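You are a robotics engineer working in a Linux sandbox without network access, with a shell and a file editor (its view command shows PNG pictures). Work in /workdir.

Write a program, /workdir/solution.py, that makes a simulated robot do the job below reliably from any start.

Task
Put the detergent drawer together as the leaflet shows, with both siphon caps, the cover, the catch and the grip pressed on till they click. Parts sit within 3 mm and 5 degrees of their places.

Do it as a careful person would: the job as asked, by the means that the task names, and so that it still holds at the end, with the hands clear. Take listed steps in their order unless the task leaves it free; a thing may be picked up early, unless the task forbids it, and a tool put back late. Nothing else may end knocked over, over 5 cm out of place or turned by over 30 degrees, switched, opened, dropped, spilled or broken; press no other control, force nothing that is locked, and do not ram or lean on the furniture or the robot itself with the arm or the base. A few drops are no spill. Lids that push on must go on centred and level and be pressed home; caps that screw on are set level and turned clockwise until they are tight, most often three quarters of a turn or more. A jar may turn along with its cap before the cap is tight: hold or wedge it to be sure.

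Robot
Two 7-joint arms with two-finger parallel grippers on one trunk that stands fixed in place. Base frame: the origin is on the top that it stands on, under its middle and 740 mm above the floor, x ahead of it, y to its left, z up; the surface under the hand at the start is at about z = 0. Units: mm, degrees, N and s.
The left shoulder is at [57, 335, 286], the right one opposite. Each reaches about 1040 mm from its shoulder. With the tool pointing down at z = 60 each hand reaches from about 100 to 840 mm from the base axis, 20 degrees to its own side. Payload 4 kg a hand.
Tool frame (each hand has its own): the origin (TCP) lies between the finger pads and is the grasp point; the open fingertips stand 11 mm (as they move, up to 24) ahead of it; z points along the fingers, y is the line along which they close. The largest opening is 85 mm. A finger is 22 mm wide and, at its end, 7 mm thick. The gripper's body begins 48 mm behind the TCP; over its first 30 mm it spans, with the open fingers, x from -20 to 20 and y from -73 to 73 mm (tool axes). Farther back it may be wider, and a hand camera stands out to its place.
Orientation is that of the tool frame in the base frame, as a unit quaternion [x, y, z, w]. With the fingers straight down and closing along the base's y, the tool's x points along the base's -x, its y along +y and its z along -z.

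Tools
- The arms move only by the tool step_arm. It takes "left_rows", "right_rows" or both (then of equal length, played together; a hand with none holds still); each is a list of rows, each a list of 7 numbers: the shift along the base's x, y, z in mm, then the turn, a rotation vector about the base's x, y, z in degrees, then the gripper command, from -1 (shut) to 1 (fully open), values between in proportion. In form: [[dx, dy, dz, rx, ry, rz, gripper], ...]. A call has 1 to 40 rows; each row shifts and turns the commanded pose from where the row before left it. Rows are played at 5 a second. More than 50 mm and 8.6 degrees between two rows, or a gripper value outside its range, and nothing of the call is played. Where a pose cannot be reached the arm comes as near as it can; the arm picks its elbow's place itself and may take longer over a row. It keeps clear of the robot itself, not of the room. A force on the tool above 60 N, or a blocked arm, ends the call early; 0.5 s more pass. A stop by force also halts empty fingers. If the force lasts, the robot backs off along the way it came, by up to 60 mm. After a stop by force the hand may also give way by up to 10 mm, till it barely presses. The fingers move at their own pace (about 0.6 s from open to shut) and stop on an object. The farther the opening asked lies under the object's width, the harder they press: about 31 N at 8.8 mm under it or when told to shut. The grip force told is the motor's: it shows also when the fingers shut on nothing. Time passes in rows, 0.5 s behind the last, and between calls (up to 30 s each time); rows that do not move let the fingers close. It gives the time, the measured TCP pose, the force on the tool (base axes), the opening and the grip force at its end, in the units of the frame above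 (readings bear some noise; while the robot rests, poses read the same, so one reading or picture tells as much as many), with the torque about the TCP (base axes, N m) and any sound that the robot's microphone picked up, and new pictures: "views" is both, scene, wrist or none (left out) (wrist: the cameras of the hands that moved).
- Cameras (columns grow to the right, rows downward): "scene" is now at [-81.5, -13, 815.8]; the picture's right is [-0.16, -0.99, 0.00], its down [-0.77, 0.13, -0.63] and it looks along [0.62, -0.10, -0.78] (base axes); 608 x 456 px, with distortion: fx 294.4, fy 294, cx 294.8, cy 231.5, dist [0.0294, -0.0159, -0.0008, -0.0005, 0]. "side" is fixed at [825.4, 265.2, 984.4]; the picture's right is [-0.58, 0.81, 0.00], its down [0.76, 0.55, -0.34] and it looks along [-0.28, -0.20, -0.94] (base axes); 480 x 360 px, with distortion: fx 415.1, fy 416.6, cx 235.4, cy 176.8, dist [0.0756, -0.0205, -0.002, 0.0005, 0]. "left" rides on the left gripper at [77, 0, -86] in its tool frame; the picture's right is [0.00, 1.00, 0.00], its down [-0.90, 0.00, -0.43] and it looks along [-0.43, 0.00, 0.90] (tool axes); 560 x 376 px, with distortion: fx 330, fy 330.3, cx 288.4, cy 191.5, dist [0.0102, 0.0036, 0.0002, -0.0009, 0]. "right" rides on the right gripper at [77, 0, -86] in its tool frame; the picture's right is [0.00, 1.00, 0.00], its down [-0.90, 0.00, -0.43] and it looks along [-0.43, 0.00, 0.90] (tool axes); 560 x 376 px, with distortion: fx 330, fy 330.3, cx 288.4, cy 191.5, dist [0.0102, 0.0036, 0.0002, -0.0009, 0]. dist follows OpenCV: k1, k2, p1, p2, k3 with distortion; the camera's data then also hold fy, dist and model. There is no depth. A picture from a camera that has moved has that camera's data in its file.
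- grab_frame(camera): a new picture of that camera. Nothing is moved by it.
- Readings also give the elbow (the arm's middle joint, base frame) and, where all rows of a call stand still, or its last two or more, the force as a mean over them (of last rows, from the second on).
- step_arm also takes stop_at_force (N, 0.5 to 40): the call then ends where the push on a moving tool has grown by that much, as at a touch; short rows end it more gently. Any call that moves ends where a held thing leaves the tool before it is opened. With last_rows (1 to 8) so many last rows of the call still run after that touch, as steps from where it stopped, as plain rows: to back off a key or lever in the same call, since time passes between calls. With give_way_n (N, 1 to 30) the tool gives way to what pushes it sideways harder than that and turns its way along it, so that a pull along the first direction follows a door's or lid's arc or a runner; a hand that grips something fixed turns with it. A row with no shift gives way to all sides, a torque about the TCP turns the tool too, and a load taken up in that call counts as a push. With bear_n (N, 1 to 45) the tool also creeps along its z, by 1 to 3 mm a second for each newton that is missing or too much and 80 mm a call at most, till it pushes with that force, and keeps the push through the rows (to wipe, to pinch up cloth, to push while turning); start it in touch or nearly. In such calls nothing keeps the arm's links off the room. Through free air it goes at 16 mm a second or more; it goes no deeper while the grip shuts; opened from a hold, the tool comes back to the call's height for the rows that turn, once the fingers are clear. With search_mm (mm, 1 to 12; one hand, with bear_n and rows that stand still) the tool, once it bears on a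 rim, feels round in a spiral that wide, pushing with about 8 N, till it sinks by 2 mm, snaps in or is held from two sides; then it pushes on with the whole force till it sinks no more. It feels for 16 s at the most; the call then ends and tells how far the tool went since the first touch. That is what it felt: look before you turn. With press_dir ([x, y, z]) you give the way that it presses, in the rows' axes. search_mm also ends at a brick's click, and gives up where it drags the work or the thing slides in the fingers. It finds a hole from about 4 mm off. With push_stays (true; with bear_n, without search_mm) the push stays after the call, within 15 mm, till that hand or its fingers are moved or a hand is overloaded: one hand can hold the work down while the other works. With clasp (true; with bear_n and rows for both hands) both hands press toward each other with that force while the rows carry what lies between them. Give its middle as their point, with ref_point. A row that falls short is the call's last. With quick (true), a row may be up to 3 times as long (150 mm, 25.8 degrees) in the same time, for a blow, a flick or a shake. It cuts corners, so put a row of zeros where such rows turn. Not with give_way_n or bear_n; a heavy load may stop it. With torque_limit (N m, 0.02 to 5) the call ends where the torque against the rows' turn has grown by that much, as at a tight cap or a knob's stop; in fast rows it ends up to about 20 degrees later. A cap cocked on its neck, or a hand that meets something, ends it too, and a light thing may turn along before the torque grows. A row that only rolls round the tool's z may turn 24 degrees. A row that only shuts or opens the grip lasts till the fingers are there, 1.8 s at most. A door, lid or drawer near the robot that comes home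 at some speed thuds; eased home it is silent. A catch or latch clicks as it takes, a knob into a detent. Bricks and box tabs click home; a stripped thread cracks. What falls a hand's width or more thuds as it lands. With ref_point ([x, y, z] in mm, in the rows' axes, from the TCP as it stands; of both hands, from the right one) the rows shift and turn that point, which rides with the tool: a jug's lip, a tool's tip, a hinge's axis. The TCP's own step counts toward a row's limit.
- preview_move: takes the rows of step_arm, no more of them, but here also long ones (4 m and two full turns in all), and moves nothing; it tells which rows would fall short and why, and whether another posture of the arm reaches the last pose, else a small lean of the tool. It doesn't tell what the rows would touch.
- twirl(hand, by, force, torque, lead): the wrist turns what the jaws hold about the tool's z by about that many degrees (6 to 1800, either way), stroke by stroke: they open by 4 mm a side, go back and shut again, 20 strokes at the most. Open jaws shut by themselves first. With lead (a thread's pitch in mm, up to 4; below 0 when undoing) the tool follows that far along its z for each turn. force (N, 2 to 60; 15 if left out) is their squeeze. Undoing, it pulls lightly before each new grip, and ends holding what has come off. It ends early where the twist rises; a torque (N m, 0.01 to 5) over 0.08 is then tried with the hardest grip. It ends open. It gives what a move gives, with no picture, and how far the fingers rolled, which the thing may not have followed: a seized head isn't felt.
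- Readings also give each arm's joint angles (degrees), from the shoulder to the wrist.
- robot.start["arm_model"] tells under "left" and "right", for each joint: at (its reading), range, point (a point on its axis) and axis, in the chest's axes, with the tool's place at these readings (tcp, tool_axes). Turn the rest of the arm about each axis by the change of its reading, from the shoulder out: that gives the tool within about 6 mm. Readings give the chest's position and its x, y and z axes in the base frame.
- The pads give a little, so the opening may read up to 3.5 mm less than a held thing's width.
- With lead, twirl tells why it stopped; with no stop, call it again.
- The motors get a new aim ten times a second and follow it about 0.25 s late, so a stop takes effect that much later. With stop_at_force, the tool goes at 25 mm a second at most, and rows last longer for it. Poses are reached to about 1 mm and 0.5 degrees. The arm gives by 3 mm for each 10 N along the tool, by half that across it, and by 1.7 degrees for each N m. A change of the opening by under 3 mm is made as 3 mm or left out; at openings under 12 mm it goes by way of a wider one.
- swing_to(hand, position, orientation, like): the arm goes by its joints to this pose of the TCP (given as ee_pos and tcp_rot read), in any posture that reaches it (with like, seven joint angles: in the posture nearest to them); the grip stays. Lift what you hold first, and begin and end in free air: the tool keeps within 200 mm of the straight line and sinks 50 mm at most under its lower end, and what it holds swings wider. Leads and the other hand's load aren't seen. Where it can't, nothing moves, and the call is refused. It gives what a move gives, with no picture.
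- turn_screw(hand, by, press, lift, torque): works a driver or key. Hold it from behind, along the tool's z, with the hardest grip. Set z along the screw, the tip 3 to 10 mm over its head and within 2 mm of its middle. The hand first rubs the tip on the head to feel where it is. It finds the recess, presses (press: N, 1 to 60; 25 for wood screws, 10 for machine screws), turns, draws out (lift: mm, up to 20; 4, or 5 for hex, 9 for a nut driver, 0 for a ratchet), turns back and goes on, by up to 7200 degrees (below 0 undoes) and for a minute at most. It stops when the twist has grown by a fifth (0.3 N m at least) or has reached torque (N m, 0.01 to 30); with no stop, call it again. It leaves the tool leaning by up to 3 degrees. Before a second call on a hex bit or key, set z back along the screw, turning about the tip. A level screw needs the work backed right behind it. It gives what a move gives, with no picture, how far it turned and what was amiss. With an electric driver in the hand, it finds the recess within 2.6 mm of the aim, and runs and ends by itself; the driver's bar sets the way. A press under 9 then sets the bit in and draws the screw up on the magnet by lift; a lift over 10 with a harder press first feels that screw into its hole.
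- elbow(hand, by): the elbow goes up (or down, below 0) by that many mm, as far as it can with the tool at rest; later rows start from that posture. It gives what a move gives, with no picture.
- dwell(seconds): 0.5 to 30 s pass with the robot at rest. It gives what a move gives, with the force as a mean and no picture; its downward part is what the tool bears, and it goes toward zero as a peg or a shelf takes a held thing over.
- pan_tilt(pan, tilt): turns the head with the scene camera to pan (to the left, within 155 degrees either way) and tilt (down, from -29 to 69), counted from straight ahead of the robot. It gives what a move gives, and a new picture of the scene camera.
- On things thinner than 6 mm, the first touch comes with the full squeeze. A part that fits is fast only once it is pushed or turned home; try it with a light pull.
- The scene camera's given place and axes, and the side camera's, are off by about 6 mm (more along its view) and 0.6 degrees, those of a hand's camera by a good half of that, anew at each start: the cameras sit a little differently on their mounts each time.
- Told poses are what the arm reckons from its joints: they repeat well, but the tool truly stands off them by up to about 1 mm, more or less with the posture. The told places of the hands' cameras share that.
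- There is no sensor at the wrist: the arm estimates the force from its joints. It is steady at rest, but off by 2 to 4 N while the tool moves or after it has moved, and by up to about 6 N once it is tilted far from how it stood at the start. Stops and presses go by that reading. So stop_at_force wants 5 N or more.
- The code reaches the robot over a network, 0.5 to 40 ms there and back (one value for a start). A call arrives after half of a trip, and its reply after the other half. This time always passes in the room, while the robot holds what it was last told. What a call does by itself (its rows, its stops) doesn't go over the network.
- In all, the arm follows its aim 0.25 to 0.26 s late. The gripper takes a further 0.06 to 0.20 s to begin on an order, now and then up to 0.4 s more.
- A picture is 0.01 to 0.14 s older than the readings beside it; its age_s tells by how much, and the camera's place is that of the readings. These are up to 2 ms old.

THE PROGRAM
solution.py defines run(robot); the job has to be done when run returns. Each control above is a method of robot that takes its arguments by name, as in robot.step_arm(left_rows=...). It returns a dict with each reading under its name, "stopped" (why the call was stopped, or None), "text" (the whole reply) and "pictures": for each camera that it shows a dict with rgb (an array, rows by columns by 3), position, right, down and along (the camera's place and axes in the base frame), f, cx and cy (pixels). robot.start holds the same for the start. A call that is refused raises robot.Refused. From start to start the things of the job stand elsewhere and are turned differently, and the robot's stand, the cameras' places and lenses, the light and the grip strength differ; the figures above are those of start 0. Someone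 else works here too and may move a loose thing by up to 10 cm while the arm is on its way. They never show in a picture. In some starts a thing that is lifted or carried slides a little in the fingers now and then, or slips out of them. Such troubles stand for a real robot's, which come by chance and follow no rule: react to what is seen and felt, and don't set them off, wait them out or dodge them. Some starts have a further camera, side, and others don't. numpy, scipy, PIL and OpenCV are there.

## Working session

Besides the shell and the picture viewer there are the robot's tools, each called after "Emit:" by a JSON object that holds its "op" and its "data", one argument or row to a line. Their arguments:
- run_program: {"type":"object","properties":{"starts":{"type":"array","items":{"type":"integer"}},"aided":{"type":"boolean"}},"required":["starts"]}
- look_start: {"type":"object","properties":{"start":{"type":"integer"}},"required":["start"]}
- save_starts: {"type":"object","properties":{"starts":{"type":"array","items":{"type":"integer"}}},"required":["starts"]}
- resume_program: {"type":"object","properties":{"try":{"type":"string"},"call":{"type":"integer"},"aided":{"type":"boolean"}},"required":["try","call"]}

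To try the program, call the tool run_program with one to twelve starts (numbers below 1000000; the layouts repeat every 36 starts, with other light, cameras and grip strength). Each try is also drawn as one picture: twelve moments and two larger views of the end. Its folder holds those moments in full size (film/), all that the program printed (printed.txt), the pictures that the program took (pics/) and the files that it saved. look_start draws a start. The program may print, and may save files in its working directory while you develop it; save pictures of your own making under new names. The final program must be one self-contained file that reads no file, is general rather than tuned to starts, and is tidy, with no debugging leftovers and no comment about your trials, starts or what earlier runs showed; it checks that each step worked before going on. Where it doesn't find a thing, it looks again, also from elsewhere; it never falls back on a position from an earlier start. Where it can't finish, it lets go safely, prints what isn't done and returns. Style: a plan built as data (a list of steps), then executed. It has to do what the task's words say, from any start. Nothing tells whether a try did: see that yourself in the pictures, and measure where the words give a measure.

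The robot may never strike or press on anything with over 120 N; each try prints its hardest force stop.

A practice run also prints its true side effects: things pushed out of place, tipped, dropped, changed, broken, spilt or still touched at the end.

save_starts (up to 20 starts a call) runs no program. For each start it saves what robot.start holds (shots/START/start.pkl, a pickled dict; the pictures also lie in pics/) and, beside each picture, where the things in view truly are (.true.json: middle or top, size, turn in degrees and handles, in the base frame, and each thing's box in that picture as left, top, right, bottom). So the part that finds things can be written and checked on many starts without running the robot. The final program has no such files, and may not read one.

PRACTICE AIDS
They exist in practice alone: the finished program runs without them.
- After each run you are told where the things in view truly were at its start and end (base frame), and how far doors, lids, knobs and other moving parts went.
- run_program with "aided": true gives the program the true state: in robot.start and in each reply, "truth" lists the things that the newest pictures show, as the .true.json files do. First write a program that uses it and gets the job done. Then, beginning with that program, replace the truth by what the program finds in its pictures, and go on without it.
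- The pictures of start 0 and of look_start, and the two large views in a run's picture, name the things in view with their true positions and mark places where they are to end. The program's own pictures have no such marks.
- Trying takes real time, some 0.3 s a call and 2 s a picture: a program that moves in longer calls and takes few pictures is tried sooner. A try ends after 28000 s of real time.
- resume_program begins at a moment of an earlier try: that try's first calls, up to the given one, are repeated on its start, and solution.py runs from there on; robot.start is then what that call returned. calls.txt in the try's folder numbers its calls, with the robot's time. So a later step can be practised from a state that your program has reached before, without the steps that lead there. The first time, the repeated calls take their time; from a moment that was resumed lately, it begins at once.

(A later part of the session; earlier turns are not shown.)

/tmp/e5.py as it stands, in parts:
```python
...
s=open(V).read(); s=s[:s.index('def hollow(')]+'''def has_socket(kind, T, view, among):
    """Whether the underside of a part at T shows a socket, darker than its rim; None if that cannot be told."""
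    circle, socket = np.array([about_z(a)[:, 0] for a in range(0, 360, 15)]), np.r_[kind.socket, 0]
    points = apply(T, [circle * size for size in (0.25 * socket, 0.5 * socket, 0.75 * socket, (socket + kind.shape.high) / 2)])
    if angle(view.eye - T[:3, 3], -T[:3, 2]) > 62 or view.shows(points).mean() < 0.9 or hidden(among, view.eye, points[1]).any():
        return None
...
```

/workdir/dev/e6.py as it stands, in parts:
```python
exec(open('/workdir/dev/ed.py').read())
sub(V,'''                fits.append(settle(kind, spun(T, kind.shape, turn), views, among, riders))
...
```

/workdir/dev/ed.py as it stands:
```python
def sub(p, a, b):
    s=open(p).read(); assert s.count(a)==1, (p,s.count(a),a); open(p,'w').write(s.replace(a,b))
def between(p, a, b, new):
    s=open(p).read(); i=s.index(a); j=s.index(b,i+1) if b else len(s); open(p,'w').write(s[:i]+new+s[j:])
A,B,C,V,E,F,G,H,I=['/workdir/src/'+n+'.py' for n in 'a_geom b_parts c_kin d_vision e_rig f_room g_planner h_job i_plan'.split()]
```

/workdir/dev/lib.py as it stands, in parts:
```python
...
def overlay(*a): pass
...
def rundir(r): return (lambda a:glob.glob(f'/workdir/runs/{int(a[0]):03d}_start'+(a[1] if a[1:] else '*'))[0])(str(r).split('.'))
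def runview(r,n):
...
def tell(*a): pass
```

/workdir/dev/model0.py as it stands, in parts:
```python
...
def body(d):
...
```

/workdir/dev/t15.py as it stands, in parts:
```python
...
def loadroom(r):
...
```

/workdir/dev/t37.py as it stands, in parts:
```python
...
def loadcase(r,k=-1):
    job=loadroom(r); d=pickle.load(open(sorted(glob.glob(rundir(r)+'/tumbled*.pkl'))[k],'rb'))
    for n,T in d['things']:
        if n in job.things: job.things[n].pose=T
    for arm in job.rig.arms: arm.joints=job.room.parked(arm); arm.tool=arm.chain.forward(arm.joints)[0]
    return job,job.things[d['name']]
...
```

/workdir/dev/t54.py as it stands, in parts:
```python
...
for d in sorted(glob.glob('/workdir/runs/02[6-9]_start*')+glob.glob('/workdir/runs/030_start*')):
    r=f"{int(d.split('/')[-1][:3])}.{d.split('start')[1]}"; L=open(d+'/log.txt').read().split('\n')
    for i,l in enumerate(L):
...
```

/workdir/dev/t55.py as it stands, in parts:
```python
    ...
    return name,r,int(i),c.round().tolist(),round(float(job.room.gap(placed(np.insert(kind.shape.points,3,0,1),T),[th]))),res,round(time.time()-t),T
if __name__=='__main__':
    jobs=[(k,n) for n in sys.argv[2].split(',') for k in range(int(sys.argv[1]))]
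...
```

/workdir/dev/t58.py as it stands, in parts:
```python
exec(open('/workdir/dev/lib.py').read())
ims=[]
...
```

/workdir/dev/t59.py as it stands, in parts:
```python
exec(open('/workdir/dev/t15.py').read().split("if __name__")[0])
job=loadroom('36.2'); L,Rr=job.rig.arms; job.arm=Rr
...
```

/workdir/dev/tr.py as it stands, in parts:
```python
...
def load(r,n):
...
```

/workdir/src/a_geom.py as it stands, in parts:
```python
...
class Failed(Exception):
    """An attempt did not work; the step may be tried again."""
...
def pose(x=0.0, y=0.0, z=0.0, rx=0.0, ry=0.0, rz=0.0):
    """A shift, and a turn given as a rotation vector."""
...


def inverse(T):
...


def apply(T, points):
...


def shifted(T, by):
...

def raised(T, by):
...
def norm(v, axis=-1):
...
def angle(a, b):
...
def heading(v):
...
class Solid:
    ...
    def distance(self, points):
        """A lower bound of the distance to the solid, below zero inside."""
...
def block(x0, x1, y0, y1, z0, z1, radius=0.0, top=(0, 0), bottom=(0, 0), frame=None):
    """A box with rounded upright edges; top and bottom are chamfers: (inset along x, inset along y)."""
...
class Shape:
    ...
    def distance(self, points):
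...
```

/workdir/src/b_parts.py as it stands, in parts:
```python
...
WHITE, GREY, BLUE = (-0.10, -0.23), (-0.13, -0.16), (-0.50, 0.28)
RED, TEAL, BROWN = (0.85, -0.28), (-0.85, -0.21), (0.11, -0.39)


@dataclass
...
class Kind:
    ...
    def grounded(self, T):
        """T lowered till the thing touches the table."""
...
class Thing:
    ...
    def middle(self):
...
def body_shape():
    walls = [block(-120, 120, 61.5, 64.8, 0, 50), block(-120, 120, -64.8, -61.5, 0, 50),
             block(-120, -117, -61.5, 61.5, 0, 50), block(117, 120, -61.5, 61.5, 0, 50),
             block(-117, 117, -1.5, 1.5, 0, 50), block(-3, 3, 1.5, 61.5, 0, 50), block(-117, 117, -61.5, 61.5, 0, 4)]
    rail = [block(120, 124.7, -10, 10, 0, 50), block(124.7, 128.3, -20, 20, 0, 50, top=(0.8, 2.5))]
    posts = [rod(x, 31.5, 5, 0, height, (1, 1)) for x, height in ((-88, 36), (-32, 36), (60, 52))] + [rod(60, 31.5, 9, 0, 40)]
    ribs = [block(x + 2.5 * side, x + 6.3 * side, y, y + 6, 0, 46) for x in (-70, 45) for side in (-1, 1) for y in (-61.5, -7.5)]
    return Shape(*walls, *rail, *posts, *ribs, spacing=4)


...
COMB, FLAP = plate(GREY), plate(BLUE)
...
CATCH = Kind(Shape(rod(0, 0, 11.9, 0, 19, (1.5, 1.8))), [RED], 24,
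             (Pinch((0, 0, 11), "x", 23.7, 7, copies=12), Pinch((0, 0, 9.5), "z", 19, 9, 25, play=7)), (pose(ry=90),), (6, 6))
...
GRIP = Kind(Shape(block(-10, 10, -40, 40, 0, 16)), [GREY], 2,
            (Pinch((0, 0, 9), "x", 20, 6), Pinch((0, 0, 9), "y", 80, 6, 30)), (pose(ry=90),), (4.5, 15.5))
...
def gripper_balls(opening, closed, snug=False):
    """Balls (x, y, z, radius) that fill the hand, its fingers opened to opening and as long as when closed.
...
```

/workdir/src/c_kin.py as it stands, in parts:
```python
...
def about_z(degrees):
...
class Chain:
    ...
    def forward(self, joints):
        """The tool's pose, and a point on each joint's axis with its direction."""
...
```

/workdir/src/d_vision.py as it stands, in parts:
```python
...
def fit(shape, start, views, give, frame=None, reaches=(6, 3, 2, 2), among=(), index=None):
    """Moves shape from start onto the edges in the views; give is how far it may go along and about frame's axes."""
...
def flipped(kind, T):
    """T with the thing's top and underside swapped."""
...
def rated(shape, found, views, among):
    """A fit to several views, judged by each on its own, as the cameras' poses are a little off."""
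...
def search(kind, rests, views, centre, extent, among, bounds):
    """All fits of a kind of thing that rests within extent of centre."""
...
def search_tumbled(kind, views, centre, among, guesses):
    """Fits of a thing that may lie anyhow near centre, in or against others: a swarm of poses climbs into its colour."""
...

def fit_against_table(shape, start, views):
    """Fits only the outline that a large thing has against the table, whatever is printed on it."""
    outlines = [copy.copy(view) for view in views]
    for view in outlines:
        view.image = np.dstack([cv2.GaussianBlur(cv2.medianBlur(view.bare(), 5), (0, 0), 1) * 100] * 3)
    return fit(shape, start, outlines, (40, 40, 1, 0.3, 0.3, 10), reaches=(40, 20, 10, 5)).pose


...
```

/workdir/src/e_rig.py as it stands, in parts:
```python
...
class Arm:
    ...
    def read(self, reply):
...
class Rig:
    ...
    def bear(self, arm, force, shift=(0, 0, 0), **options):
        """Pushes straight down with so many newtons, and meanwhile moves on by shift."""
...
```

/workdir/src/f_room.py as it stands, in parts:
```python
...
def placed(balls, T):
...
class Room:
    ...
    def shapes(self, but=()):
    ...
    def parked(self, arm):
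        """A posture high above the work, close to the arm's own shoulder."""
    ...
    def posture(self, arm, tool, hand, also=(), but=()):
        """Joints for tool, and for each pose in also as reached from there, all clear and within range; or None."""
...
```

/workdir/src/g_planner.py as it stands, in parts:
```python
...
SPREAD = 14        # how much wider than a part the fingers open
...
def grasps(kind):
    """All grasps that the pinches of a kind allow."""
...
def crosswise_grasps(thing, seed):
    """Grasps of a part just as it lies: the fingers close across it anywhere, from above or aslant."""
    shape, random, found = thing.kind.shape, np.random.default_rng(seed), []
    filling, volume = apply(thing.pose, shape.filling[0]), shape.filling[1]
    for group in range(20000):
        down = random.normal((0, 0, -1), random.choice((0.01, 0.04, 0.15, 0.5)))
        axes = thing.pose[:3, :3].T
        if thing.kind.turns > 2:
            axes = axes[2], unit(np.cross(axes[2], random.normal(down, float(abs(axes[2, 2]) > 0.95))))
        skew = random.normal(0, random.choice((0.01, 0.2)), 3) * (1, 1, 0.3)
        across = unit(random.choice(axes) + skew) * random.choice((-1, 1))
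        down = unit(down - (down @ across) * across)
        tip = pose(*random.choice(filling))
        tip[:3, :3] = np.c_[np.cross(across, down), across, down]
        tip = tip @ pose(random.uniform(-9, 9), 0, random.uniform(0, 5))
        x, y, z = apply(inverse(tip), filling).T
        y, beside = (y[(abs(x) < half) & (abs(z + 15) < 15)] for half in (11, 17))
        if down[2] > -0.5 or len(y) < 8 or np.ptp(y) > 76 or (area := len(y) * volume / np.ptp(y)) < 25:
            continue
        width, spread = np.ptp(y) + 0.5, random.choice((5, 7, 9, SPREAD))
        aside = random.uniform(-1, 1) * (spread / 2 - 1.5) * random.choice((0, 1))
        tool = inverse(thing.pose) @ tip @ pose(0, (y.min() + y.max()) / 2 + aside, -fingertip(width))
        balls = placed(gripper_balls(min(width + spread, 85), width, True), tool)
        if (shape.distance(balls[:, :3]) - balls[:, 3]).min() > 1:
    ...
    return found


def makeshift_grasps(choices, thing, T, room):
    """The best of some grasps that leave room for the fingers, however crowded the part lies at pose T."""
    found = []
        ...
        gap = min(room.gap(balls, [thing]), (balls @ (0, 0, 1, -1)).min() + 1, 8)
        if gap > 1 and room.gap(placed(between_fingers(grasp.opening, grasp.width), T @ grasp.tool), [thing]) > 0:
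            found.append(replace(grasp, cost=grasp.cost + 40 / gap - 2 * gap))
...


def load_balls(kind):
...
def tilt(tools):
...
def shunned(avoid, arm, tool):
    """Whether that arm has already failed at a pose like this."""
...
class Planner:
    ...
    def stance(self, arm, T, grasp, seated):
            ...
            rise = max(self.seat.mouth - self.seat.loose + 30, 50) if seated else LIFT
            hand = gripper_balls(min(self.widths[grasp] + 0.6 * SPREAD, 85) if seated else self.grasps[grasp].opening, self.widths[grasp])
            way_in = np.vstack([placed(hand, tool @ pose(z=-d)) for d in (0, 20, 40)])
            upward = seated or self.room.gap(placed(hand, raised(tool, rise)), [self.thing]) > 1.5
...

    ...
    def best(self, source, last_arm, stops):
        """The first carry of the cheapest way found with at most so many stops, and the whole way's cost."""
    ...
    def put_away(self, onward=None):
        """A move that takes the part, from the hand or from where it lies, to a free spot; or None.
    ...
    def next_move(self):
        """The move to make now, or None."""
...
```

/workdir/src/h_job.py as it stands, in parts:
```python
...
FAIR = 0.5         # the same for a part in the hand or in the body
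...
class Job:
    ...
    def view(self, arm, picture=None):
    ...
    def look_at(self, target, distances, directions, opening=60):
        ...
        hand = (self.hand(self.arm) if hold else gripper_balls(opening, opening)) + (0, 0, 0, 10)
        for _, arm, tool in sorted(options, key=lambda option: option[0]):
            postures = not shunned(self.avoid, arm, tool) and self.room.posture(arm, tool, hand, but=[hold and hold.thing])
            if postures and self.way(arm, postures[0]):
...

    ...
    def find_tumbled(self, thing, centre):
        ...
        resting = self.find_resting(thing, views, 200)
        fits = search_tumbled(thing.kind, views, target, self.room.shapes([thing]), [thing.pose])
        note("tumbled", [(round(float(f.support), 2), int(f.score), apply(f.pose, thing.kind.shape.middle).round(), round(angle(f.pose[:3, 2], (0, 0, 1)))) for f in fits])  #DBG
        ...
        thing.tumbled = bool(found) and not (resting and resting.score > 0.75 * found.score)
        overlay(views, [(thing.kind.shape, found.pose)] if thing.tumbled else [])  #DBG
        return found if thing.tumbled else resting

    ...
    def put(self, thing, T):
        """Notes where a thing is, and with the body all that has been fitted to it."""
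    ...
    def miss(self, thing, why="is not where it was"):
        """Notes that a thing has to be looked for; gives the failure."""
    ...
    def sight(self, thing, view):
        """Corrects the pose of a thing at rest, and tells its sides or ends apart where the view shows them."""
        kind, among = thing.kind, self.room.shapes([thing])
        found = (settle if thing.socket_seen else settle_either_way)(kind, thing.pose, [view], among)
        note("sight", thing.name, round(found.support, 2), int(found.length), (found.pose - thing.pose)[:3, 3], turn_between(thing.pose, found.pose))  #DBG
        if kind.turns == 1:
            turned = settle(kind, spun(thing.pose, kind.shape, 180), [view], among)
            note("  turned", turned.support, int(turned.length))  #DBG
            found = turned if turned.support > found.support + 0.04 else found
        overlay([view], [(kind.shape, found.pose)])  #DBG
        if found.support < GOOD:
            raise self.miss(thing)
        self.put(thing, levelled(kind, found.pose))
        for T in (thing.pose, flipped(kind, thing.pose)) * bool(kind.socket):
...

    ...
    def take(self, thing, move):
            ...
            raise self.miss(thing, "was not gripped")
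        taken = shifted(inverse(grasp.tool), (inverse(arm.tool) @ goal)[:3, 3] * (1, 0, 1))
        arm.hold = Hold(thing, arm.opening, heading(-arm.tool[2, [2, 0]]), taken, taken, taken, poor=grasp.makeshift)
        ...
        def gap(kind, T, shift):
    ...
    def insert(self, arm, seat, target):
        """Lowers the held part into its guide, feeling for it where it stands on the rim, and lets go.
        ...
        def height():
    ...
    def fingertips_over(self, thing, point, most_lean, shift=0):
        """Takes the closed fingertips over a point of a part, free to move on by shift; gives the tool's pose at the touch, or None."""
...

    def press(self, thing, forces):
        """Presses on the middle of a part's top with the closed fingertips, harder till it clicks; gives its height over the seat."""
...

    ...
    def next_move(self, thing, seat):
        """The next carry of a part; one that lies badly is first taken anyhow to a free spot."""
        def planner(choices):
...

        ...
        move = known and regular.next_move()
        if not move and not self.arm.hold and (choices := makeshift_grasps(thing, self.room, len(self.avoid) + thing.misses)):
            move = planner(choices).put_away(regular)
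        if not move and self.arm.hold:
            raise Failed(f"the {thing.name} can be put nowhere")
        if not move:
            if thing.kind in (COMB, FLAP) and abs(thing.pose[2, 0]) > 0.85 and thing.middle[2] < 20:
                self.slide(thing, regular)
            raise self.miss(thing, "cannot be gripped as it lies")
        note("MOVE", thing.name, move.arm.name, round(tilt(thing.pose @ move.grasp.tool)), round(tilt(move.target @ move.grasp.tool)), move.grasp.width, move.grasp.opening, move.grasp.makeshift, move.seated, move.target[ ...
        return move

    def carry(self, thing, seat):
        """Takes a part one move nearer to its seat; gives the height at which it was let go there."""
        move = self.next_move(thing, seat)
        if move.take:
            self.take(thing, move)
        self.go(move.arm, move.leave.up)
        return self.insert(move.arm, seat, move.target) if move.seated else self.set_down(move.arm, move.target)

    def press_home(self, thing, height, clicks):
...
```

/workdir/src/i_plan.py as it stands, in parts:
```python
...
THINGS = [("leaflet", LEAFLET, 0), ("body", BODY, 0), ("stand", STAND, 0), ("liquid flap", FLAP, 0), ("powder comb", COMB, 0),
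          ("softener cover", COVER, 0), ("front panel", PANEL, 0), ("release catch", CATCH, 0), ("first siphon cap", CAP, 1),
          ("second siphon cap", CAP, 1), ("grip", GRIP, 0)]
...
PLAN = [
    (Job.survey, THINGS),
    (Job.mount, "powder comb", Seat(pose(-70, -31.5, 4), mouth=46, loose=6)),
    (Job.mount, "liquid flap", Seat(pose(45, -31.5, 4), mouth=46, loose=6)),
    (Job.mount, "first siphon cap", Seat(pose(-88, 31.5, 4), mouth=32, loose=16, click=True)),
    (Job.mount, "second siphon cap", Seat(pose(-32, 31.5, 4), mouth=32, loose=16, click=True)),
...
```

```bash
cd /workdir && cat > /tmp/e.py <<'EOF'
exec(open('/workdir/dev/ed.py').read())
sub(V,'''def fit_against_table(''','''def fit_on_floor(kind, middle, floor, views, among):
    """The best fit of a part that rests near middle, on a floor of that height."""
    shape = kind.shape
    starts = [pose(rz=yaw) @ rest for rest in kind.rests for yaw in range(0, 360, 30 if kind.turns > 2 else 15)]
    starts = [shifted(T, (*(middle - apply(T, shape.middle))[:2], floor)) for T in starts]
    starts += [flipped(kind, T) for T in starts[:1] if kind.socket]
    fits = [fit(shape, T, views, (4, 4, 0.5, 0.3, 0.3, 10), among=among) for T in starts]
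    return rated(shape, max(fits, key=lambda f: f.score), views, among)


def fit_against_table(''')
EOF
python /tmp/e.py && cat > dev/t60.py <<'EOF'
exec(open('/workdir/dev/lib.py').read())
import re,multiprocessing
K={n:k for n,k,_ in THINGS}
def one(f):
    d=pickle.load(open(f,'rb')); r='36.'+f.split('start')[1].split('/')[0]; kind=K[d['name']]
    log=open(rundir(r)+'/log.txt').read().splitlines(); last=d['last']
    i=[k for k,l in enumerate(log) if re.search(r'\(view( \d+){2,4} \)',l) and l.split()[-2]==str(last-1)]
    tl=[k for k,l in enumerate(log) if '] tumbled' in l]; files=sorted(glob.glob(rundir(r)+'/tumbled*.pkl')); k=tl[files.index(f)]
    tr=[(np.array(eval(re.search(r'\[[^\[]*\](?= \d)',l[12:]).group())),l.split()[-2]) for l in log[k+1:k+3] if 'TRUE' in l]
    views=[runview(r,n) for n in range(last-4,last)]
    th=dict(d['things']); among=[(K[n].shape,T) for n,T in d['things'] if n in K and n!=d['name'] and T is not None]
    t=time.time(); fits=search_tumbled(kind,views,d['target'],among,[d['pose']]); t1=time.time()-t
    found=max(fits,key=lambda f:f.score,default=None)
    if not found or not tr: return (r,d['name'],'none')
    m=apply(found.pose,kind.shape.middle); c,tilt_=min(tr,key=lambda x:norm(x[0]-m)); L=apply(inverse(th['body']),m)
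    if not(abs(L[0])<120 and abs(L[1])<62): return (r,d['name'],'outside')
    fl=fit_on_floor(kind,m,th['body'][2,3]+4,views,among); m2=apply(fl.pose,kind.shape.middle)
    return (r,last,d['name'][-12:],'L',L.round(),'true tilt',tilt_,'| T',round(found.support,2),int(found.score),(m-c).round(1),round(angle(found.pose[:3,2],(0,0,1))),'| F',round(fl.support,2),int(fl.score),(m2-c).round(1),round(angle(fl.pose[:3,2],(0,0,1))),round(t1),round(time.time()-t-t1))
if __name__=='__main__':
    fs=sorted(glob.glob('/workdir/runs/036_start*/tumbled*.pkl'))
    with multiprocessing.Pool(2) as p:
        for x in p.imap(one,fs): print(*x,flush=True)
EOF
OMP_NUM_THREADS=1 timeout 570 python dev/t60.py 2>&1 | grep -v "outside\|none" | cut -c1-220
```

```text
36.0 92 grip L [105. -44.  41.] true tilt 52 | T 0.87 476 [-0.3 -0.1  0.3] 127 | F 0.39 -48 [  0.9  -2.9 -28.3] 0 8 6
36.1 21 t siphon cap L [-80.  11.  25.] true tilt 0 | T 0.81 224 [-0.1 -0.3  0.5] 0 | F 0.92 200 [ 0.1 -0.3 -1.3] 180 6 3
36.1 43 d siphon cap L [-20.  19.  45.] true tilt 53 | T 0.88 340 [0.3 0.5 0.4] 54 | F 0.44 -4 [  0.7   0.7 -31.8] 90 6 2
36.1 60 ftener cover L [-75. -29.  63.] true tilt 0 | T 0.9 1617 [ 0.2 -0.4 -0.3] 0 | F 0.3 -288 [  1.2  -0.3 -46.6] 0 11 4
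36.1 73 elease catch L [100. -26.  18.] true tilt 0 | T 0.59 78 [-1.2  1.9  3.6] 114 | F 0.74 196 [ 0.4  0.2 -0.6] 0 5 3
36.1 77 elease catch L [100. -26.  17.] true tilt 0 | T 0.66 107 [-1.   1.7  3. ] 109 | F 0.72 171 [ 0.3  0.2 -0.5] 0 6 2
36.1 81 elease catch L [102. -26.  18.] true tilt 0 | T 0.54 51 [0.7 2.4 3.3] 115 | F 0.68 144 [ 0.4  0.3 -0.9] 0 5 2
36.1 85 elease catch L [102. -30.  13.] true tilt 0 | T 0.57 65 [ 2.9 -0.2 -1.2] 156 | F 0.77 200 [ 0.3  0.1 -0.7] 0 5 3
36.1 89 elease catch L [102. -29.  14.] true tilt 0 | T 0.64 97 [ 2.5  0.3 -0.6] 163 | F 0.75 214 [ 0.3  0.2 -0.5] 0 5 3
36.1 97 front panel L [  8. -25.  37.] true tilt 81 | T 0.42 -64 [ -3.  -24.3 -22.2] 47 | F 0.44 -16 [ -0.8 -25.6 -44.6] 90 18 13
36.1 123 front panel L [-46. -15.  47.] true tilt 81 | T 0.39 -228 [-53.5 -47.9 -12.1] 1 | F 0.37 -79 [-53.6 -48.7 -44.7] 90 18 12
36.1 133 front panel L [77. 34. 64.] true tilt 81 | T 0.36 -189 [19.4 63.4  4.7] 125 | F 0.32 -121 [ 18.2  62.8 -44. ] 90 16 10
36.1 150 front panel L [25. -7. 59.] true tilt 81 | T 0.82 1480 [ 0.4  0.3 -0.8] 80 | F 0.35 -186 [ -0.3   0.2 -44.8] 90 17 13
36.1 166 grip L [ 34. -44.  14.] true tilt 90 | T 0.91 496 [ 0.1  0.5 -0. ] 90 | F 0.9 477 [0.1 0.4 0.3] 90 7 7
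36.1 170 grip L [ 33. -44.  14.] true tilt 90 | T 0.87 455 [-0.2  0.4 -0.6] 91 | F 0.87 435 [-0.1  0.3 -0.5] 90 8 6
36.1 174 grip L [ 33. -44.  14.] true tilt 90 | T 0.87 433 [ 0.3 -0.  -0.1] 87 | F 0.87 428 [-0.   0.3 -0.2] 90 8 6
36.1 178 grip L [ 33. -44.  14.] true tilt 90 | T 0.85 437 [-0.1  0.2 -0.2] 89 | F 0.87 470 [-0.2  0.4 -0.1] 90 7 6
36.1 183 grip L [-18. -49.  14.] true tilt 90 | T 0.76 358 [ 0.3  0.1 -0.1] 97 | F 0.78 330 [-0.6  0.4 -0.4] 90 8 6
36.2 24 t siphon cap L [-39. -24.  13.] true tilt 90 | T 0.81 226 [-0.4 -0.6 -1.4] 88 | F 0.79 218 [-0.1 -0.6 -1.4] 90 6 3
36.2 41 d siphon cap L [-34. -12.  24.] true tilt 0 | T 0.75 178 [ 0.7 -0.6 -0.5] 1 | F 0.75 182 [ 0.6 -1.  -0.7] 0 6 3
36.2 58 ftener cover L [-37. -35.  33.] true tilt 46 | T 0.78 1086 [-0.1 -1.3 -1. ] 47 | F 0.52 104 [  0.3  -0.5 -16.8] 0 9 5
36.2 72 elease catch L [38. 26. 16.] true tilt 0 | T 0.57 87 [ 2.  -3.5  1.2] 23 | F 0.69 164 [-0.1 -1.5 -1.1] 0 6 2
36.2 76 elease catch L [37. 27. 15.] true tilt 0 | T 0.58 88 [ 1.5 -2.8  0.1] 11 | F 0.71 111 [ 0.1 -1.5 -2.1] 180 5 2
36.2 80 elease catch L [36. 28. 14.] true tilt 0 | T 0.7 173 [ 0.2 -1.7 -0.4] 1 | F 0.78 137 [ 0.3 -1.7 -2.2] 180 5 3
36.2 84 elease catch L [36. 28. 14.] true tilt 0 | T 0.69 170 [-0.  -1.6 -0.4] 1 | F 0.78 150 [ 0.1 -1.6 -2.2] 180 5 2
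36.2 88 elease catch L [36. 28. 14.] true tilt 0 | T 0.71 196 [ 0.  -1.6 -0.5] 1 | F 0.84 193 [ 0.  -1.8 -2.3] 180 5 2
36.2 110 grip L [ -7. -33.  16.] true tilt 90 | T 0.79 507 [-1.1 -0.8  0.3] 90 | F 0.81 511 [-1.1 -0.7 -0.5] 90 8 7
36.3 40 d siphon cap L [-65.  44.  13.] true tilt 89 | T 0.92 263 [-1.  -0.5 -0.4] 91 | F 0.92 264 [-1.  -0.6 -0.1] 90 6 3
36.3 44 d siphon cap L [-65.  44.  14.] true tilt 89 | T 0.91 237 [-0.8 -0.4  0.1] 93 | F 0.88 227 [-0.7 -0.3 -0.2] 90 7 3
36.3 48 d siphon cap L [-65.  44.  13.] true tilt 89 | T 0.89 230 [-0.8 -0.6 -0.4] 93 | F 0.9 237 [-1.2 -0.7 -0.4] 90 7 3
36.3 52 d siphon cap L [-65.  44.  13.] true tilt 89 | T 0.91 239 [-0.8 -0.6 -0.5] 93 | F 0.91 242 [-0.7 -0.5 -0.4] 90 6 3
36.3 56 d siphon cap L [-65.  45.  13.] true tilt 89 | T 0.93 249 [-0.7 -0.5 -0.7] 88 | F 0.89 225 [-0.7 -0.5 -0.2] 90 6 3
36.3 85 elease catch L [78. 20. 18.] true tilt 180 | T 0.62 112 [-0.  -0.6  3.5] 18 | F 0.92 239 [ 0.1  0.2 -0.3] 180 6 3
36.3 89 elease catch L [73. 14. 16.] true tilt 180 | T 0.63 108 [-0.3 -0.   2.1] 4 | F 0.92 190 [-0.3 -0.1 -0.6] 180 6 3
36.3 93 elease catch L [73. 13. 18.] true tilt 180 | T 0.61 93 [-0.5  1.3  3.7] 22 | F 0.91 177 [-0.2  0.  -0.9] 180 6 2
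36.3 97 elease catch L [73. 14. 17.] true tilt 180 | T 0.6 88 [-0.2 -0.   2.5] 5 | F 0.96 191 [-0.3  0.  -0.5] 180 6 2
36.4 28 t siphon cap L [ 53. -28.  13.] true tilt 90 | T 0.86 241 [-0.4 -0.6 -0.2] 88 | F 0.82 228 [-0.5 -0.5 -0.3] 90 6 3
36.4 55 d siphon cap L [-21.  39.  25.] true tilt 0 | T 0.68 137 [-0.6  2.   0.4] 7 | F 0.79 207 [-0.1 -0.3 -0.6] 0 6 3
36.4 59 d siphon cap L [-19.  40.  24.] true tilt 0 | T 0.76 188 [-0.1  0.  -0.4] 1 | F 0.75 178 [-0.3  0.1 -0.8] 0 6 3
36.4 63 d siphon cap L [-19.  40.  24.] true tilt 0 | T 0.76 193 [-0.1 -0.2 -0.6] 1 | F 0.76 185 [-0.3 -0.1 -0.8] 0 6 3
36.4 67 d siphon cap L [-19.  40.  24.] true tilt 0 | T 0.75 183 [-0.3  0.2 -0.3] 0 | F 0.86 180 [-0.4  0.3 -1.5] 180 6 3
36.4 71 d siphon cap L [-19.  40.  24.] true tilt 0 | T 0.78 204 [-0.  -0.  -0.8] 1 | F 0.83 156 [-0.3  0.2 -1.5] 180 6 3
36.4 79 ftener cover L [-44.  33.  62.] true tilt 0 | T 0.91 1541 [-0.5  0.3 -0.9] 0 | F 0.28 -195 [ -2.3  -0.1 -46.2] 0 10 4
36.4 92 elease catch L [86. 47. 17.] true tilt 90 | T 0.85 202 [ 0.4 -0.2 -0.7] 89 | F 0.84 199 [ 0.4 -0.2 -1. ] 90 5 2
36.4 96 elease catch L [85. 46. 16.] true tilt 90 | T 0.84 185 [-0.3  0.1 -1.1] 87 | F 0.89 189 [ 0.2 -0.2 -1. ] 90 5 3
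36.4 100 elease catch L [86. 47. 17.] true tilt 90 | T 0.85 190 [-0.1 -0.2 -0.1] 92 | F 0.83 167 [ 0.3 -0.3 -1. ] 90 5 3
36.4 104 elease catch L [86. 47. 17.] true tilt 90 | T 0.81 166 [-0.2 -0.3 -0.4] 88 | F 0.82 161 [ 0.3 -0.3 -0.9] 90 6 3
36.4 108 elease catch L [86. 47. 16.] true tilt 90 | T 0.85 171 [ 0.2 -0.2 -0.5] 89 | F 0.86 177 [ 0.2 -0.1 -0.8] 90 5 3
36.5 35 d siphon cap L [-54.  30.  24.] true tilt 0 | T 0.77 211 [-0.3  1.  -0.9] 1 | F 0.88 211 [-0.3  1.  -1.9] 180 5 3
36.5 52 ftener cover L [-65.  27.  63.] true tilt 0 | T 0.92 1747 [-0.3  1.3 -1.2] 0 | F 0.33 -127 [ -0.9   4.8 -46.6] 0 11 4
36.5 65 elease catch L [33. 14. 15.] true tilt 90 | T 0.79 194 [ 0.5 -0.3 -1.3] 90 | F 0.82 208 [ 0.5 -0.4 -1. ] 90 5 3
36.5 69 elease catch L [33. 15. 15.] true tilt 90 | T 0.86 182 [-0.   0.1 -2. ] 87 | F 0.86 171 [ 0.1 -0.1 -1.5] 90 6 3
36.5 73 elease catch L [33. 15. 15.] true tilt 90 | T 0.86 182 [ 0.   0.1 -1.9] 88 | F 0.85 170 [ 0.2  0.1 -1.4] 90 5 3
36.5 77 elease catch L [33. 15. 14.] true tilt 90 | T 0.84 171 [ 0.   0.1 -2.2] 88 | F 0.85 162 [ 0.2  0.1 -1.5] 90 5 2
36.5 81 elease catch L [33. 15. 15.] true tilt 90 | T 0.88 189 [ 0.   0.2 -1.4] 88 | F 0.86 172 [ 0.2  0.1 -1.3] 90 6 3
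36.6 21 t siphon cap L [-72.   0.  70.] true tilt 0 | T 0.78 290 [ 0.8 -0.2 -0.2] 0 | F 0.52 21 [  2.   -1.3 -46.3] 180 5 2
36.6 42 d siphon cap L [-60.  14.  14.] true tilt 90 | T 0.86 227 [0.5 0.1 0. ] 89 | F 0.85 226 [ 0.5  0.  -0.5] 90 6 2
36.6 46 d siphon cap L [-61.  13.  13.] true tilt 90 | T 0.9 243 [ 0.3 -0.5 -0.8] 86 | F 0.87 223 [ 0.4 -0.  -0.3] 90 5 2
36.6 50 d siphon cap L [-61.  13.  13.] true tilt 90 | T 0.9 233 [ 0.2 -0.4 -0.8] 88 | F 0.85 208 [ 0.1 -0.3 -0.4] 90 5 3
36.6 54 d siphon cap L [-60.  14.  13.] true tilt 90 | T 0.85 209 [ 0.4  0.1 -0.5] 90 | F 0.84 207 [ 0.4  0.2 -0.4] 90 6 3
36.6 58 d siphon cap L [-61.  14.  13.] true tilt 90 | T 0.9 240 [ 0.3 -0.3 -0.9] 86 | F 0.86 217 [ 0.1 -0.2 -0.3] 90 6 3
36.6 66 ftener cover L [-74.  -3.  63.] true tilt 0 | T 0.9 1613 [ 0.2 -0.4 -0.6] 1 | F 0.25 -422 [ -2.5   1.1 -46.3] 0 11 4
36.6 79 elease catch L [18. 36. 13.] true tilt 0 | T 0.57 62 [-0.6 -3.  -1.3] 159 | F 0.67 148 [ 0.4 -0.7 -0.9] 0 5 3
36.6 83 elease catch L [17. 35. 13.] true tilt 0 | T 0.64 91 [-0.4 -3.3 -1.7] 162 | F 0.71 173 [ 0.7 -1.  -0.9] 0 5 3
36.6 87 elease catch L [19. 35. 12.] true tilt 0 | T 0.65 94 [ 0.4 -2.6 -2.7] 166 | F 0.68 163 [ 0.8 -0.7 -0.9] 0 5 3
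36.6 91 elease catch L [18. 35. 13.] true tilt 0 | T 0.62 93 [-0.1 -2.8 -1.9] 156 | F 0.72 189 [ 0.7 -1.  -0.9] 0 5 3
36.6 95 elease catch L [18. 35. 13.] true tilt 0 | T 0.62 86 [-0.3 -2.9 -1.6] 162 | F 0.7 166 [ 0.7 -0.9 -1. ] 0 5 2
36.6 103 front panel L [ 40. -43.  30.] true tilt 4 | T 0.56 207 [ 59.7 -82.2 -62. ] 55 | F 0.26 -127 [ 58.7 -79.6 -76.7] 90 18 12
36.6 107 front panel L [ 41. -43.  29.] true tilt 90 | T 0.56 357 [ 143.1 -137.9   16.5] 59 | F 0.32 -195 [ 141.4 -137.7    2.8] 90 18 11
36.6 123 grip L [30. 30. 37.] true tilt 43 | T 0.88 552 [-0.4  0.7 -1.6] 43 | F 0.39 -26 [ -1.6  -2.6 -26.6] 0 7 5
36.7 57 elease catch L [23. 15. 16.] true tilt 180 | T 0.79 160 [ 0.4 -0.2  2. ] 170 | F 0.96 222 [-0.9  0.4  0.2] 180 6 3
36.7 61 elease catch L [24. 16. 15.] true tilt 180 | T 0.95 222 [-0.8  0.5  0.9] 179 | F 0.97 228 [-0.9  0.3  0.4] 180 6 3
36.7 65 elease catch L [24. 16. 15.] true tilt 180 | T 0.96 229 [-0.7  0.3  0.6] 179 | F 0.98 237 [-0.7  0.3  0.2] 180 6 3
36.7 69 elease catch L [24. 16. 15.] true tilt 180 | T 0.97 229 [-0.6  0.3  0.8] 179 | F 0.96 224 [-0.7  0.3  0.3] 180 6 3
36.7 73 elease catch L [24. 16. 15.] true tilt 180 | T 0.96 224 [-0.7  0.4  0.8] 179 | F 0.94 218 [-0.7  0.3  0.3] 180 6 3
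36.7 85 grip L [82. 22. 36.] true tilt 131 | T 0.89 653 [ 0.2 -0.6 -0.3] 131 | F 0.41 -37 [ -0.7  -0.1 -22.6] 90 7 6
```

```bash
cd /workdir && cat > /tmp/e.py <<'EOF'
exec(open('/workdir/dev/ed.py').read())
# floor hypothesis
between(H,"        fits = search_tumbled(thing.kind, views, target","        overlay(views, [(thing.kind.shape, found.pose)] if thing.tumbled",'''        kind, among = thing.kind, self.room.shapes([thing])
        fits = search_tumbled(kind, views, target, among, [thing.pose])
        note("tumbled", [(round(float(f.support), 2), int(f.score), apply(f.pose, thing.kind.shape.middle).round(), round(angle(f.pose[:3, 2], (0, 0, 1)))) for f in fits])  #DBG
        tell(thing, target, self.room)  #DBG
        found = max(fits, key=lambda f: f.score, default=None)
        if found and (abs(apply(inverse(self.body.pose) @ found.pose, kind.shape.middle)) < (117, 62, 30)).all():
            flat = fit_on_floor(kind, apply(found.pose, kind.shape.middle), self.body.pose[2, 3] + FLOOR, views, among)
            note("  on floor", flat.support, apply(inverse(self.body.pose) @ flat.pose, kind.shape.middle), self.body.pose[:3, :3].T @ flat.pose[:3, 2])  #DBG
            found = flat if flat.support > found.support - 0.05 else found
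        thing.tumbled = bool(found) and found.support > FAIR and not (resting and resting.score > 0.75 * found.score)
''')
sub(B,"block(-117, 117, -61.5, 61.5, 0, 4)]","block(-117, 117, -61.5, 61.5, 0, FLOOR)]")
sub(B,'''RED, TEAL, BROWN = (0.85, -0.28), (-0.85, -0.21), (0.11, -0.39)
''','''RED, TEAL, BROWN = (0.85, -0.28), (-0.85, -0.21), (0.11, -0.39)
FLOOR = 4          # the thickness of the body's floor
''')
# snug stance
sub(G,'''            hand = gripper_balls(min(self.widths[grasp] + 0.6 * SPREAD, 85) if seated else self.grasps[grasp].opening, self.widths[grasp])
''','''            opening = min(self.widths[grasp] + 0.6 * SPREAD, 85) if seated else self.grasps[grasp].opening
            hand = gripper_balls(opening, self.widths[grasp], self.makeshift[grasp] and not self.arm.hold)
''')
sub(G,"        if gap > 1 and room.gap(placed(between","        if gap > 1.5 and room.gap(placed(between")
sub(H,"        taken = shifted(inverse(grasp.tool), (inverse(arm.tool) @ goal)[:3, 3] * (1, 0, 1))","        taken = shifted(inverse(grasp.tool), (inverse(arm.tool) @ goal)[:3, 3] * (1, 0, 1) + (0, grasp.aside, 0))")
sub(H,"(choices := makeshift_grasps(thing, self.room, len(self.avoid) + thing.misses)):","(choices := makeshift_grasps(crosswise_grasps(thing, len(self.avoid) + thing.misses), thing, thing.pose, self.room)):")
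EOF
python /tmp/e.py && cat > dev/t61.py <<'EOF'
exec(open('/workdir/dev/t15.py').read().split("if __name__")[0])
import multiprocessing
def note(*a): pass
RUNS=[f'31.{s}' for s in range(72,84)]+[f'28.{s}' for s in (53,54,56,57,58,59,61,63,64,65,66)]
def setup(k,name):
    rng=np.random.default_rng(k*7+len(name)); r=RUNS[k%len(RUNS)]; job=loadroom(r)
    for arm in job.rig.arms: arm.joints=job.room.parked(arm); arm.tool=arm.chain.forward(arm.joints)[0]
    for _,n,seat in PLAN[1:-1]:
        if n==name: break
        job.seats[job.things[n]]=seat
    job.put(job.body,job.body.pose); th=job.things[name]; kind=th.kind
    rests=kind.rests+[kind.grounded(pose(rx=180))]*(kind in (CATCH,GRIP)); i=rng.integers(len(rests))
    while True:
        T=pose(rz=rng.uniform(0,360))@rests[i]
        c=np.array([rng.uniform(-117,117),rng.uniform(-61,61),0])
        if kind is CATCH and c[0]<0 and c[1]>0: continue
        if 'cap' in name and k%2 and not(c[0]<0 and c[1]>0): continue
        if kind is CATCH and k%2 and not(c[1]>0): continue
        L=shifted(T,c-apply(T,kind.shape.middle)*(1,1,0)+(0,0,4.2)); T=job.body.pose@L
        if job.room.gap(placed(np.insert(kind.shape.points,3,0,1),T),[th])>0: break
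    th.pose=T; th.tumbled=True
    return job,th,seat,r,int(i),c,L
def one(a):
    k,name=a; job,th,seat,r,i,c,L=setup(k,name); t=time.time()
    try: m=job.next_move(th,seat); res='ok'; x=round(tilt(th.pose@m.grasp.tool)),round(m.grasp.width),round(m.grasp.opening-m.grasp.width),round(m.grasp.cost)
    except Failed: res='NONE'; x=None
    return name,k,r,i,c.round().tolist(),round(heading(L[:3,2])) if i==1 else '',res,x,round(time.time()-t)
if __name__=='__main__':
    jobs=[(k,n) for n in sys.argv[2].split(',') for k in range(int(sys.argv[1]))]
    with multiprocessing.Pool(2) as p:
        for x in p.imap(one,jobs): print(x,flush=True)
EOF
OMP_NUM_THREADS=1 timeout 570 python dev/t61.py 20 "release catch,second siphon cap"
```

```text
('release catch', 0, '31.72', 2, [73.0, -29.0, 0.0], '', 'ok', (0, 24, 5, 44), 34)
('release catch', 1, '31.73', 2, [96.0, 47.0, 0.0], '', 'ok', (3, 22, 5, 70), 31)
('release catch', 2, '31.74', 0, [-89.0, -22.0, 0.0], '', 'NONE', None, 21)
('release catch', 3, '31.75', 0, [16.0, 17.0, 0.0], '', 'NONE', None, 23)
('release catch', 4, '31.76', 1, [84.0, -20.0, 0.0], -96, 'ok', (6, 19, 5, 31), 46)
('release catch', 5, '31.77', 0, [95.0, 46.0, 0.0], '', 'NONE', None, 24)
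('release catch', 6, '31.78', 2, [19.0, -39.0, 0.0], '', 'NONE', None, 24)
('release catch', 7, '31.79', 1, [94.0, 24.0, 0.0], 56, 'ok', (4, 20, 7, 36), 39)
('release catch', 8, '31.80', 0, [85.0, 29.0, 0.0], '', 'ok', (2, 24, 5, 31), 24)
('release catch', 9, '31.81', 1, [102.0, 38.0, 0.0], 55, 'NONE', None, 32)
('release catch', 10, '31.82', 2, [30.0, -23.0, 0.0], '', 'NONE', None, 22)
('release catch', 11, '31.83', 1, [36.0, 22.0, 0.0], 157, 'ok', (10, 14, 5, 53), 48)
('release catch', 12, '28.53', 0, [82.0, 14.0, 0.0], '', 'NONE', None, 21)
('release catch', 13, '28.54', 2, [34.0, 40.0, 0.0], '', 'NONE', None, 25)
('release catch', 14, '28.56', 1, [25.0, 29.0, 0.0], 110, 'ok', (2, 19, 7, 35), 41)
('release catch', 15, '28.57', 1, [24.0, 40.0, 0.0], -179, 'NONE', None, 38)
('release catch', 16, '28.58', 1, [-26.0, -39.0, 0.0], 178, 'ok', (5, 20, 5, 28), 41)
('release catch', 17, '28.59', 2, [89.0, 36.0, 0.0], '', 'ok', (0, 24, 5, 34), 38)
('release catch', 18, '28.61', 1, [87.0, 32.0, 0.0], 83, 'ok', (1, 20, 5, 17), 37)
('release catch', 19, '28.63', 2, [95.0, 18.0, 0.0], '', 'NONE', None, 23)
('second siphon cap', 0, '31.72', 1, [-23.0, -36.0, 0.0], -67, 'ok', (8, 14, 5, 41), 36)
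('second siphon cap', 1, '31.73', 0, [-45.0, 46.0, 0.0], '', 'ok', (3, 18, 14, 24), 23)
('second siphon cap', 2, '31.74', 1, [18.0, -44.0, 0.0], -2, 'NONE', None, 33)
('second siphon cap', 3, '31.75', 0, [-108.0, 41.0, 0.0], '', 'NONE', None, 20)
('second siphon cap', 4, '31.76', 1, [-31.0, -42.0, 0.0], 151, 'ok', (8, 16, 5, 52), 43)
('second siphon cap', 5, '31.77', 1, [-57.0, 32.0, 0.0], 179, 'ok', (7, 16, 5, 37), 45)
('second siphon cap', 6, '31.78', 1, [71.0, -48.0, 0.0], -178, 'NONE', None, 35)
('second siphon cap', 7, '31.79', 1, [-56.0, 28.0, 0.0], -70, 'NONE', None, 36)
('second siphon cap', 8, '31.80', 1, [80.0, 27.0, 0.0], 61, 'ok', (1, 16, 7, 49), 44)
('second siphon cap', 9, '31.81', 1, [-65.0, 35.0, 0.0], -82, 'ok', (0, 11, 9, 65), 43)
('second siphon cap', 10, '31.82', 1, [90.0, 25.0, 0.0], 31, 'ok', (1, 14, 7, 28), 41)
('second siphon cap', 11, '31.83', 0, [-83.0, 50.0, 0.0], '', 'ok', (35, 17, 14, 51), 24)
('second siphon cap', 12, '28.53', 0, [67.0, 11.0, 0.0], '', 'NONE', None, 20)
('second siphon cap', 13, '28.54', 0, [-14.0, 14.0, 0.0], '', 'NONE', None, 22)
```

```bash
cd /workdir && cat > /tmp/e.py <<'EOF'
exec(open('/workdir/dev/ed.py').read())
between(H,"        for _, arm, tool in sorted(options, key=lambda option: option[0]):\n            also = raised(tool, 55)","    def press(self",'''        hand = gripper_balls(0, 0, snug=np.any(shift))
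        for _, arm, tool in sorted(options, key=lambda option: option[0]):
            also = raised(tool, 55), shifted(tool, shift / 2), shifted(tool, shift)
            if not shunned(self.avoid, arm, tool) and self.room.gap(placed(hand, tool), [thing]) > 1.5:
                if postures := self.room.posture(arm, tool, hand, also, [thing]):
                    self.go(arm, postures[1], 0)
                    return tool
        return None

    def slide(self, thing, lying, serves):
        """Slides a part under the fingertips to an open place that serves; it is to arrive in a shifted pose lying."""
        plumb = thing.middle + np.arange(0, 30, 0.5)[:, None] * (0, 0, 1)
        top = plumb[np.flatnonzero(thing.kind.shape.distance(apply(inverse(thing.pose), plumb)) < 0.2).max(initial=0)]
        offsets = [about_z(turn) @ (length, 0, 0) for length in range(9) for turn in range(0, 360, 15)]
        top = top + max(offsets, key=lambda by: min(self.room.gap(np.r_[top + by, 0][None], [thing]), 14.8) - norm(by) / 10)
        balls, options = placed(load_balls(thing.kind), thing.pose), []
        for length, turn in itertools.product((8, 14, 20, 28, 40, 56, 80, 120, 160), range(0, 360, 15)):
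            shift = about_z(turn) @ (length, 0, 0)
            way = np.linspace(0, np.r_[shift, 0], length // 8 + 2)
            if self.room.gap(way + (*top, 8), [thing]) > 0:
                gaps = [self.room.gap(balls + step, [thing]) for step in way]
                cost = max(norm(top + shift), 650) + length / 4 - 3 * min(gaps[-1], 20)
                options += [(cost, shift)] * bool(min(gaps) > min(gaps[0] - 1, 4))
        for _, shift in sorted(options, key=lambda option: option[0])[:80]:
            if serves(shifted(lying, shift)) and (tool := self.fingertips_over(thing, top, 50, shift)) is not None:
                break
        else:
            return
        arm = self.arm
        if not self.rig.step(arm, raised(tool, 15), 5, 8):
            self.rig.step(arm, raised(tool, -6), 1.5, 6)
        note("slide", shift, shift @ self.body.pose[:3, :3], (arm.tool - tool)[:3, 3], arm.force)  #DBG
        if (arm.tool - tool)[2, 3] < 10:
            self.rig.bear(arm, 10, shift)
            thing.pose = shifted(lying, shift)
            thing.misses *= thing.tumbled
        note("slid", (arm.tool - tool)[:3, 3], arm.force)  #DBG
        self.rig.step(arm, raised(arm.tool, 55), 10)

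''')
between(H,"        if not move and not self.arm.hold and (choices :=",'        note("MOVE"','''        if not move and self.arm.hold:
            raise Failed(f"the {thing.name} can be put nowhere")
        if not move:
            choices = crosswise_grasps(thing, len(self.avoid) + thing.misses)
            fitting = makeshift_grasps(choices, thing, thing.pose, self.room)
            move = fitting and planner(fitting).put_away(regular)
        if not move:
            if thing.kind in (COMB, FLAP) and abs(thing.pose[2, 0]) > 0.85 and thing.middle[2] < 20:
                flat = pose(rz=heading(thing.pose[:3, 2])) @ thing.kind.rests[1]
                flat = shifted(flat, (thing.middle - apply(flat, thing.kind.shape.middle)) * (1, 1, 0))
                self.slide(thing, flat, lambda T: regular.best(T, self.arm, 1)[0])
            elif thing.tumbled:
                upright = [grasp for grasp in choices if tilt(thing.pose @ grasp.tool) < 5 and grasp.opening > grasp.width + 6]
                upright = sorted(upright, key=lambda grasp: grasp.cost)[:200]
                self.slide(thing, thing.pose, lambda T: len(makeshift_grasps(upright, thing, T, self.room)) > 3)
            raise self.miss(thing, "cannot be gripped as it lies")
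''')
sub(H,'''"""The next carry of a part; one that lies badly is first taken anyhow to a free spot."""''','''"""The next carry of a part; one that lies badly is first taken anyhow to a free spot, or slid to where it can be."""''')
sub(G,"for group in range(20000):","for group in range(14000):")
EOF
python /tmp/e.py && cat > dev/t62.py <<'EOF'
exec(open('/workdir/dev/t61.py').read().split("def one")[0])
def one(a):
    k,name=a; job,th,seat,r,i,c,L=setup(k,name); t=time.time(); out=[]
    def go(arm,j,o=None): job.arm=arm; out.append(('way',bool(job.way(arm,j)),arm.name,round(tilt(arm.chain.forward(j)[0]))))
    job.go=go
    def step(arm,goal,*a): arm.tool=goal
    job.rig.step=step; job.rig.bear=lambda arm,f,s:out.append(('shift',(s@job.body.pose[:3,:3]).round().tolist()))
    for n in range(2):
        try: m=job.next_move(th,seat); out.append(('ok',round(tilt(th.pose@m.grasp.tool)),round(m.grasp.width),round(m.grasp.opening-m.grasp.width),round(m.grasp.cost))); break
        except Failed:
            out.append(('NONE',round(time.time()-t)))
            if len(out)<2: break
    return name,k,r,i,c.round().tolist(),round(heading(L[:3,2])) if i==1 else '',out,round(time.time()-t)
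if __name__=='__main__':
    jobs=[(k,'release catch') for k in (2,3,5,6,9,10,12,13,15,19)]+[(k,'second siphon cap') for k in (2,3,6,7,12,13,15,17,19,21)]
    with multiprocessing.Pool(2) as p:
        for x in p.imap(one,jobs): print(x,flush=True)
EOF
OMP_NUM_THREADS=1 timeout 575 python dev/t62.py
```

```text
('release catch', 2, '31.74', 0, [-89.0, -22.0, 0.0], '', [('NONE', 23)], 23)
('release catch', 3, '31.75', 0, [16.0, 17.0, 0.0], '', [('NONE', 25)], 25)
('release catch', 5, '31.77', 0, [95.0, 46.0, 0.0], '', [('NONE', 18)], 18)
('release catch', 6, '31.78', 2, [19.0, -39.0, 0.0], '', [('NONE', 25)], 25)
('release catch', 9, '31.81', 1, [102.0, 38.0, 0.0], 55, [('NONE', 26)], 26)
('release catch', 10, '31.82', 2, [30.0, -23.0, 0.0], '', [('NONE', 24)], 24)
('release catch', 12, '28.53', 0, [82.0, 14.0, 0.0], '', [('NONE', 21)], 21)
('release catch', 13, '28.54', 2, [34.0, 40.0, 0.0], '', [('NONE', 21)], 21)
('release catch', 15, '28.57', 1, [24.0, 40.0, 0.0], -179, [('NONE', 35)], 35)
('release catch', 19, '28.63', 2, [95.0, 18.0, 0.0], '', [('NONE', 22)], 22)
('second siphon cap', 2, '31.74', 1, [18.0, -44.0, 0.0], -2, [('NONE', 36)], 36)
('second siphon cap', 3, '31.75', 0, [-108.0, 41.0, 0.0], '', [('NONE', 19)], 19)
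('second siphon cap', 6, '31.78', 1, [71.0, -48.0, 0.0], -178, [('NONE', 28)], 28)
('second siphon cap', 7, '31.79', 1, [-56.0, 28.0, 0.0], -70, [('NONE', 31)], 31)
('second siphon cap', 12, '28.53', 0, [67.0, 11.0, 0.0], '', [('NONE', 20)], 20)
('second siphon cap', 13, '28.54', 0, [-14.0, 14.0, 0.0], '', [('NONE', 18)], 18)
('second siphon cap', 15, '28.57', 1, [-65.0, 19.0, 0.0], -163, [('NONE', 28)], 28)
('second siphon cap', 17, '28.59', 1, [-68.0, 26.0, 0.0], 76, [('NONE', 29)], 29)
('second siphon cap', 19, '28.63', 1, [-57.0, 47.0, 0.0], 166, [('NONE', 27)], 27)
('second siphon cap', 21, '28.65', 1, [-63.0, 46.0, 0.0], -18, [('NONE', 22)], 22)
```

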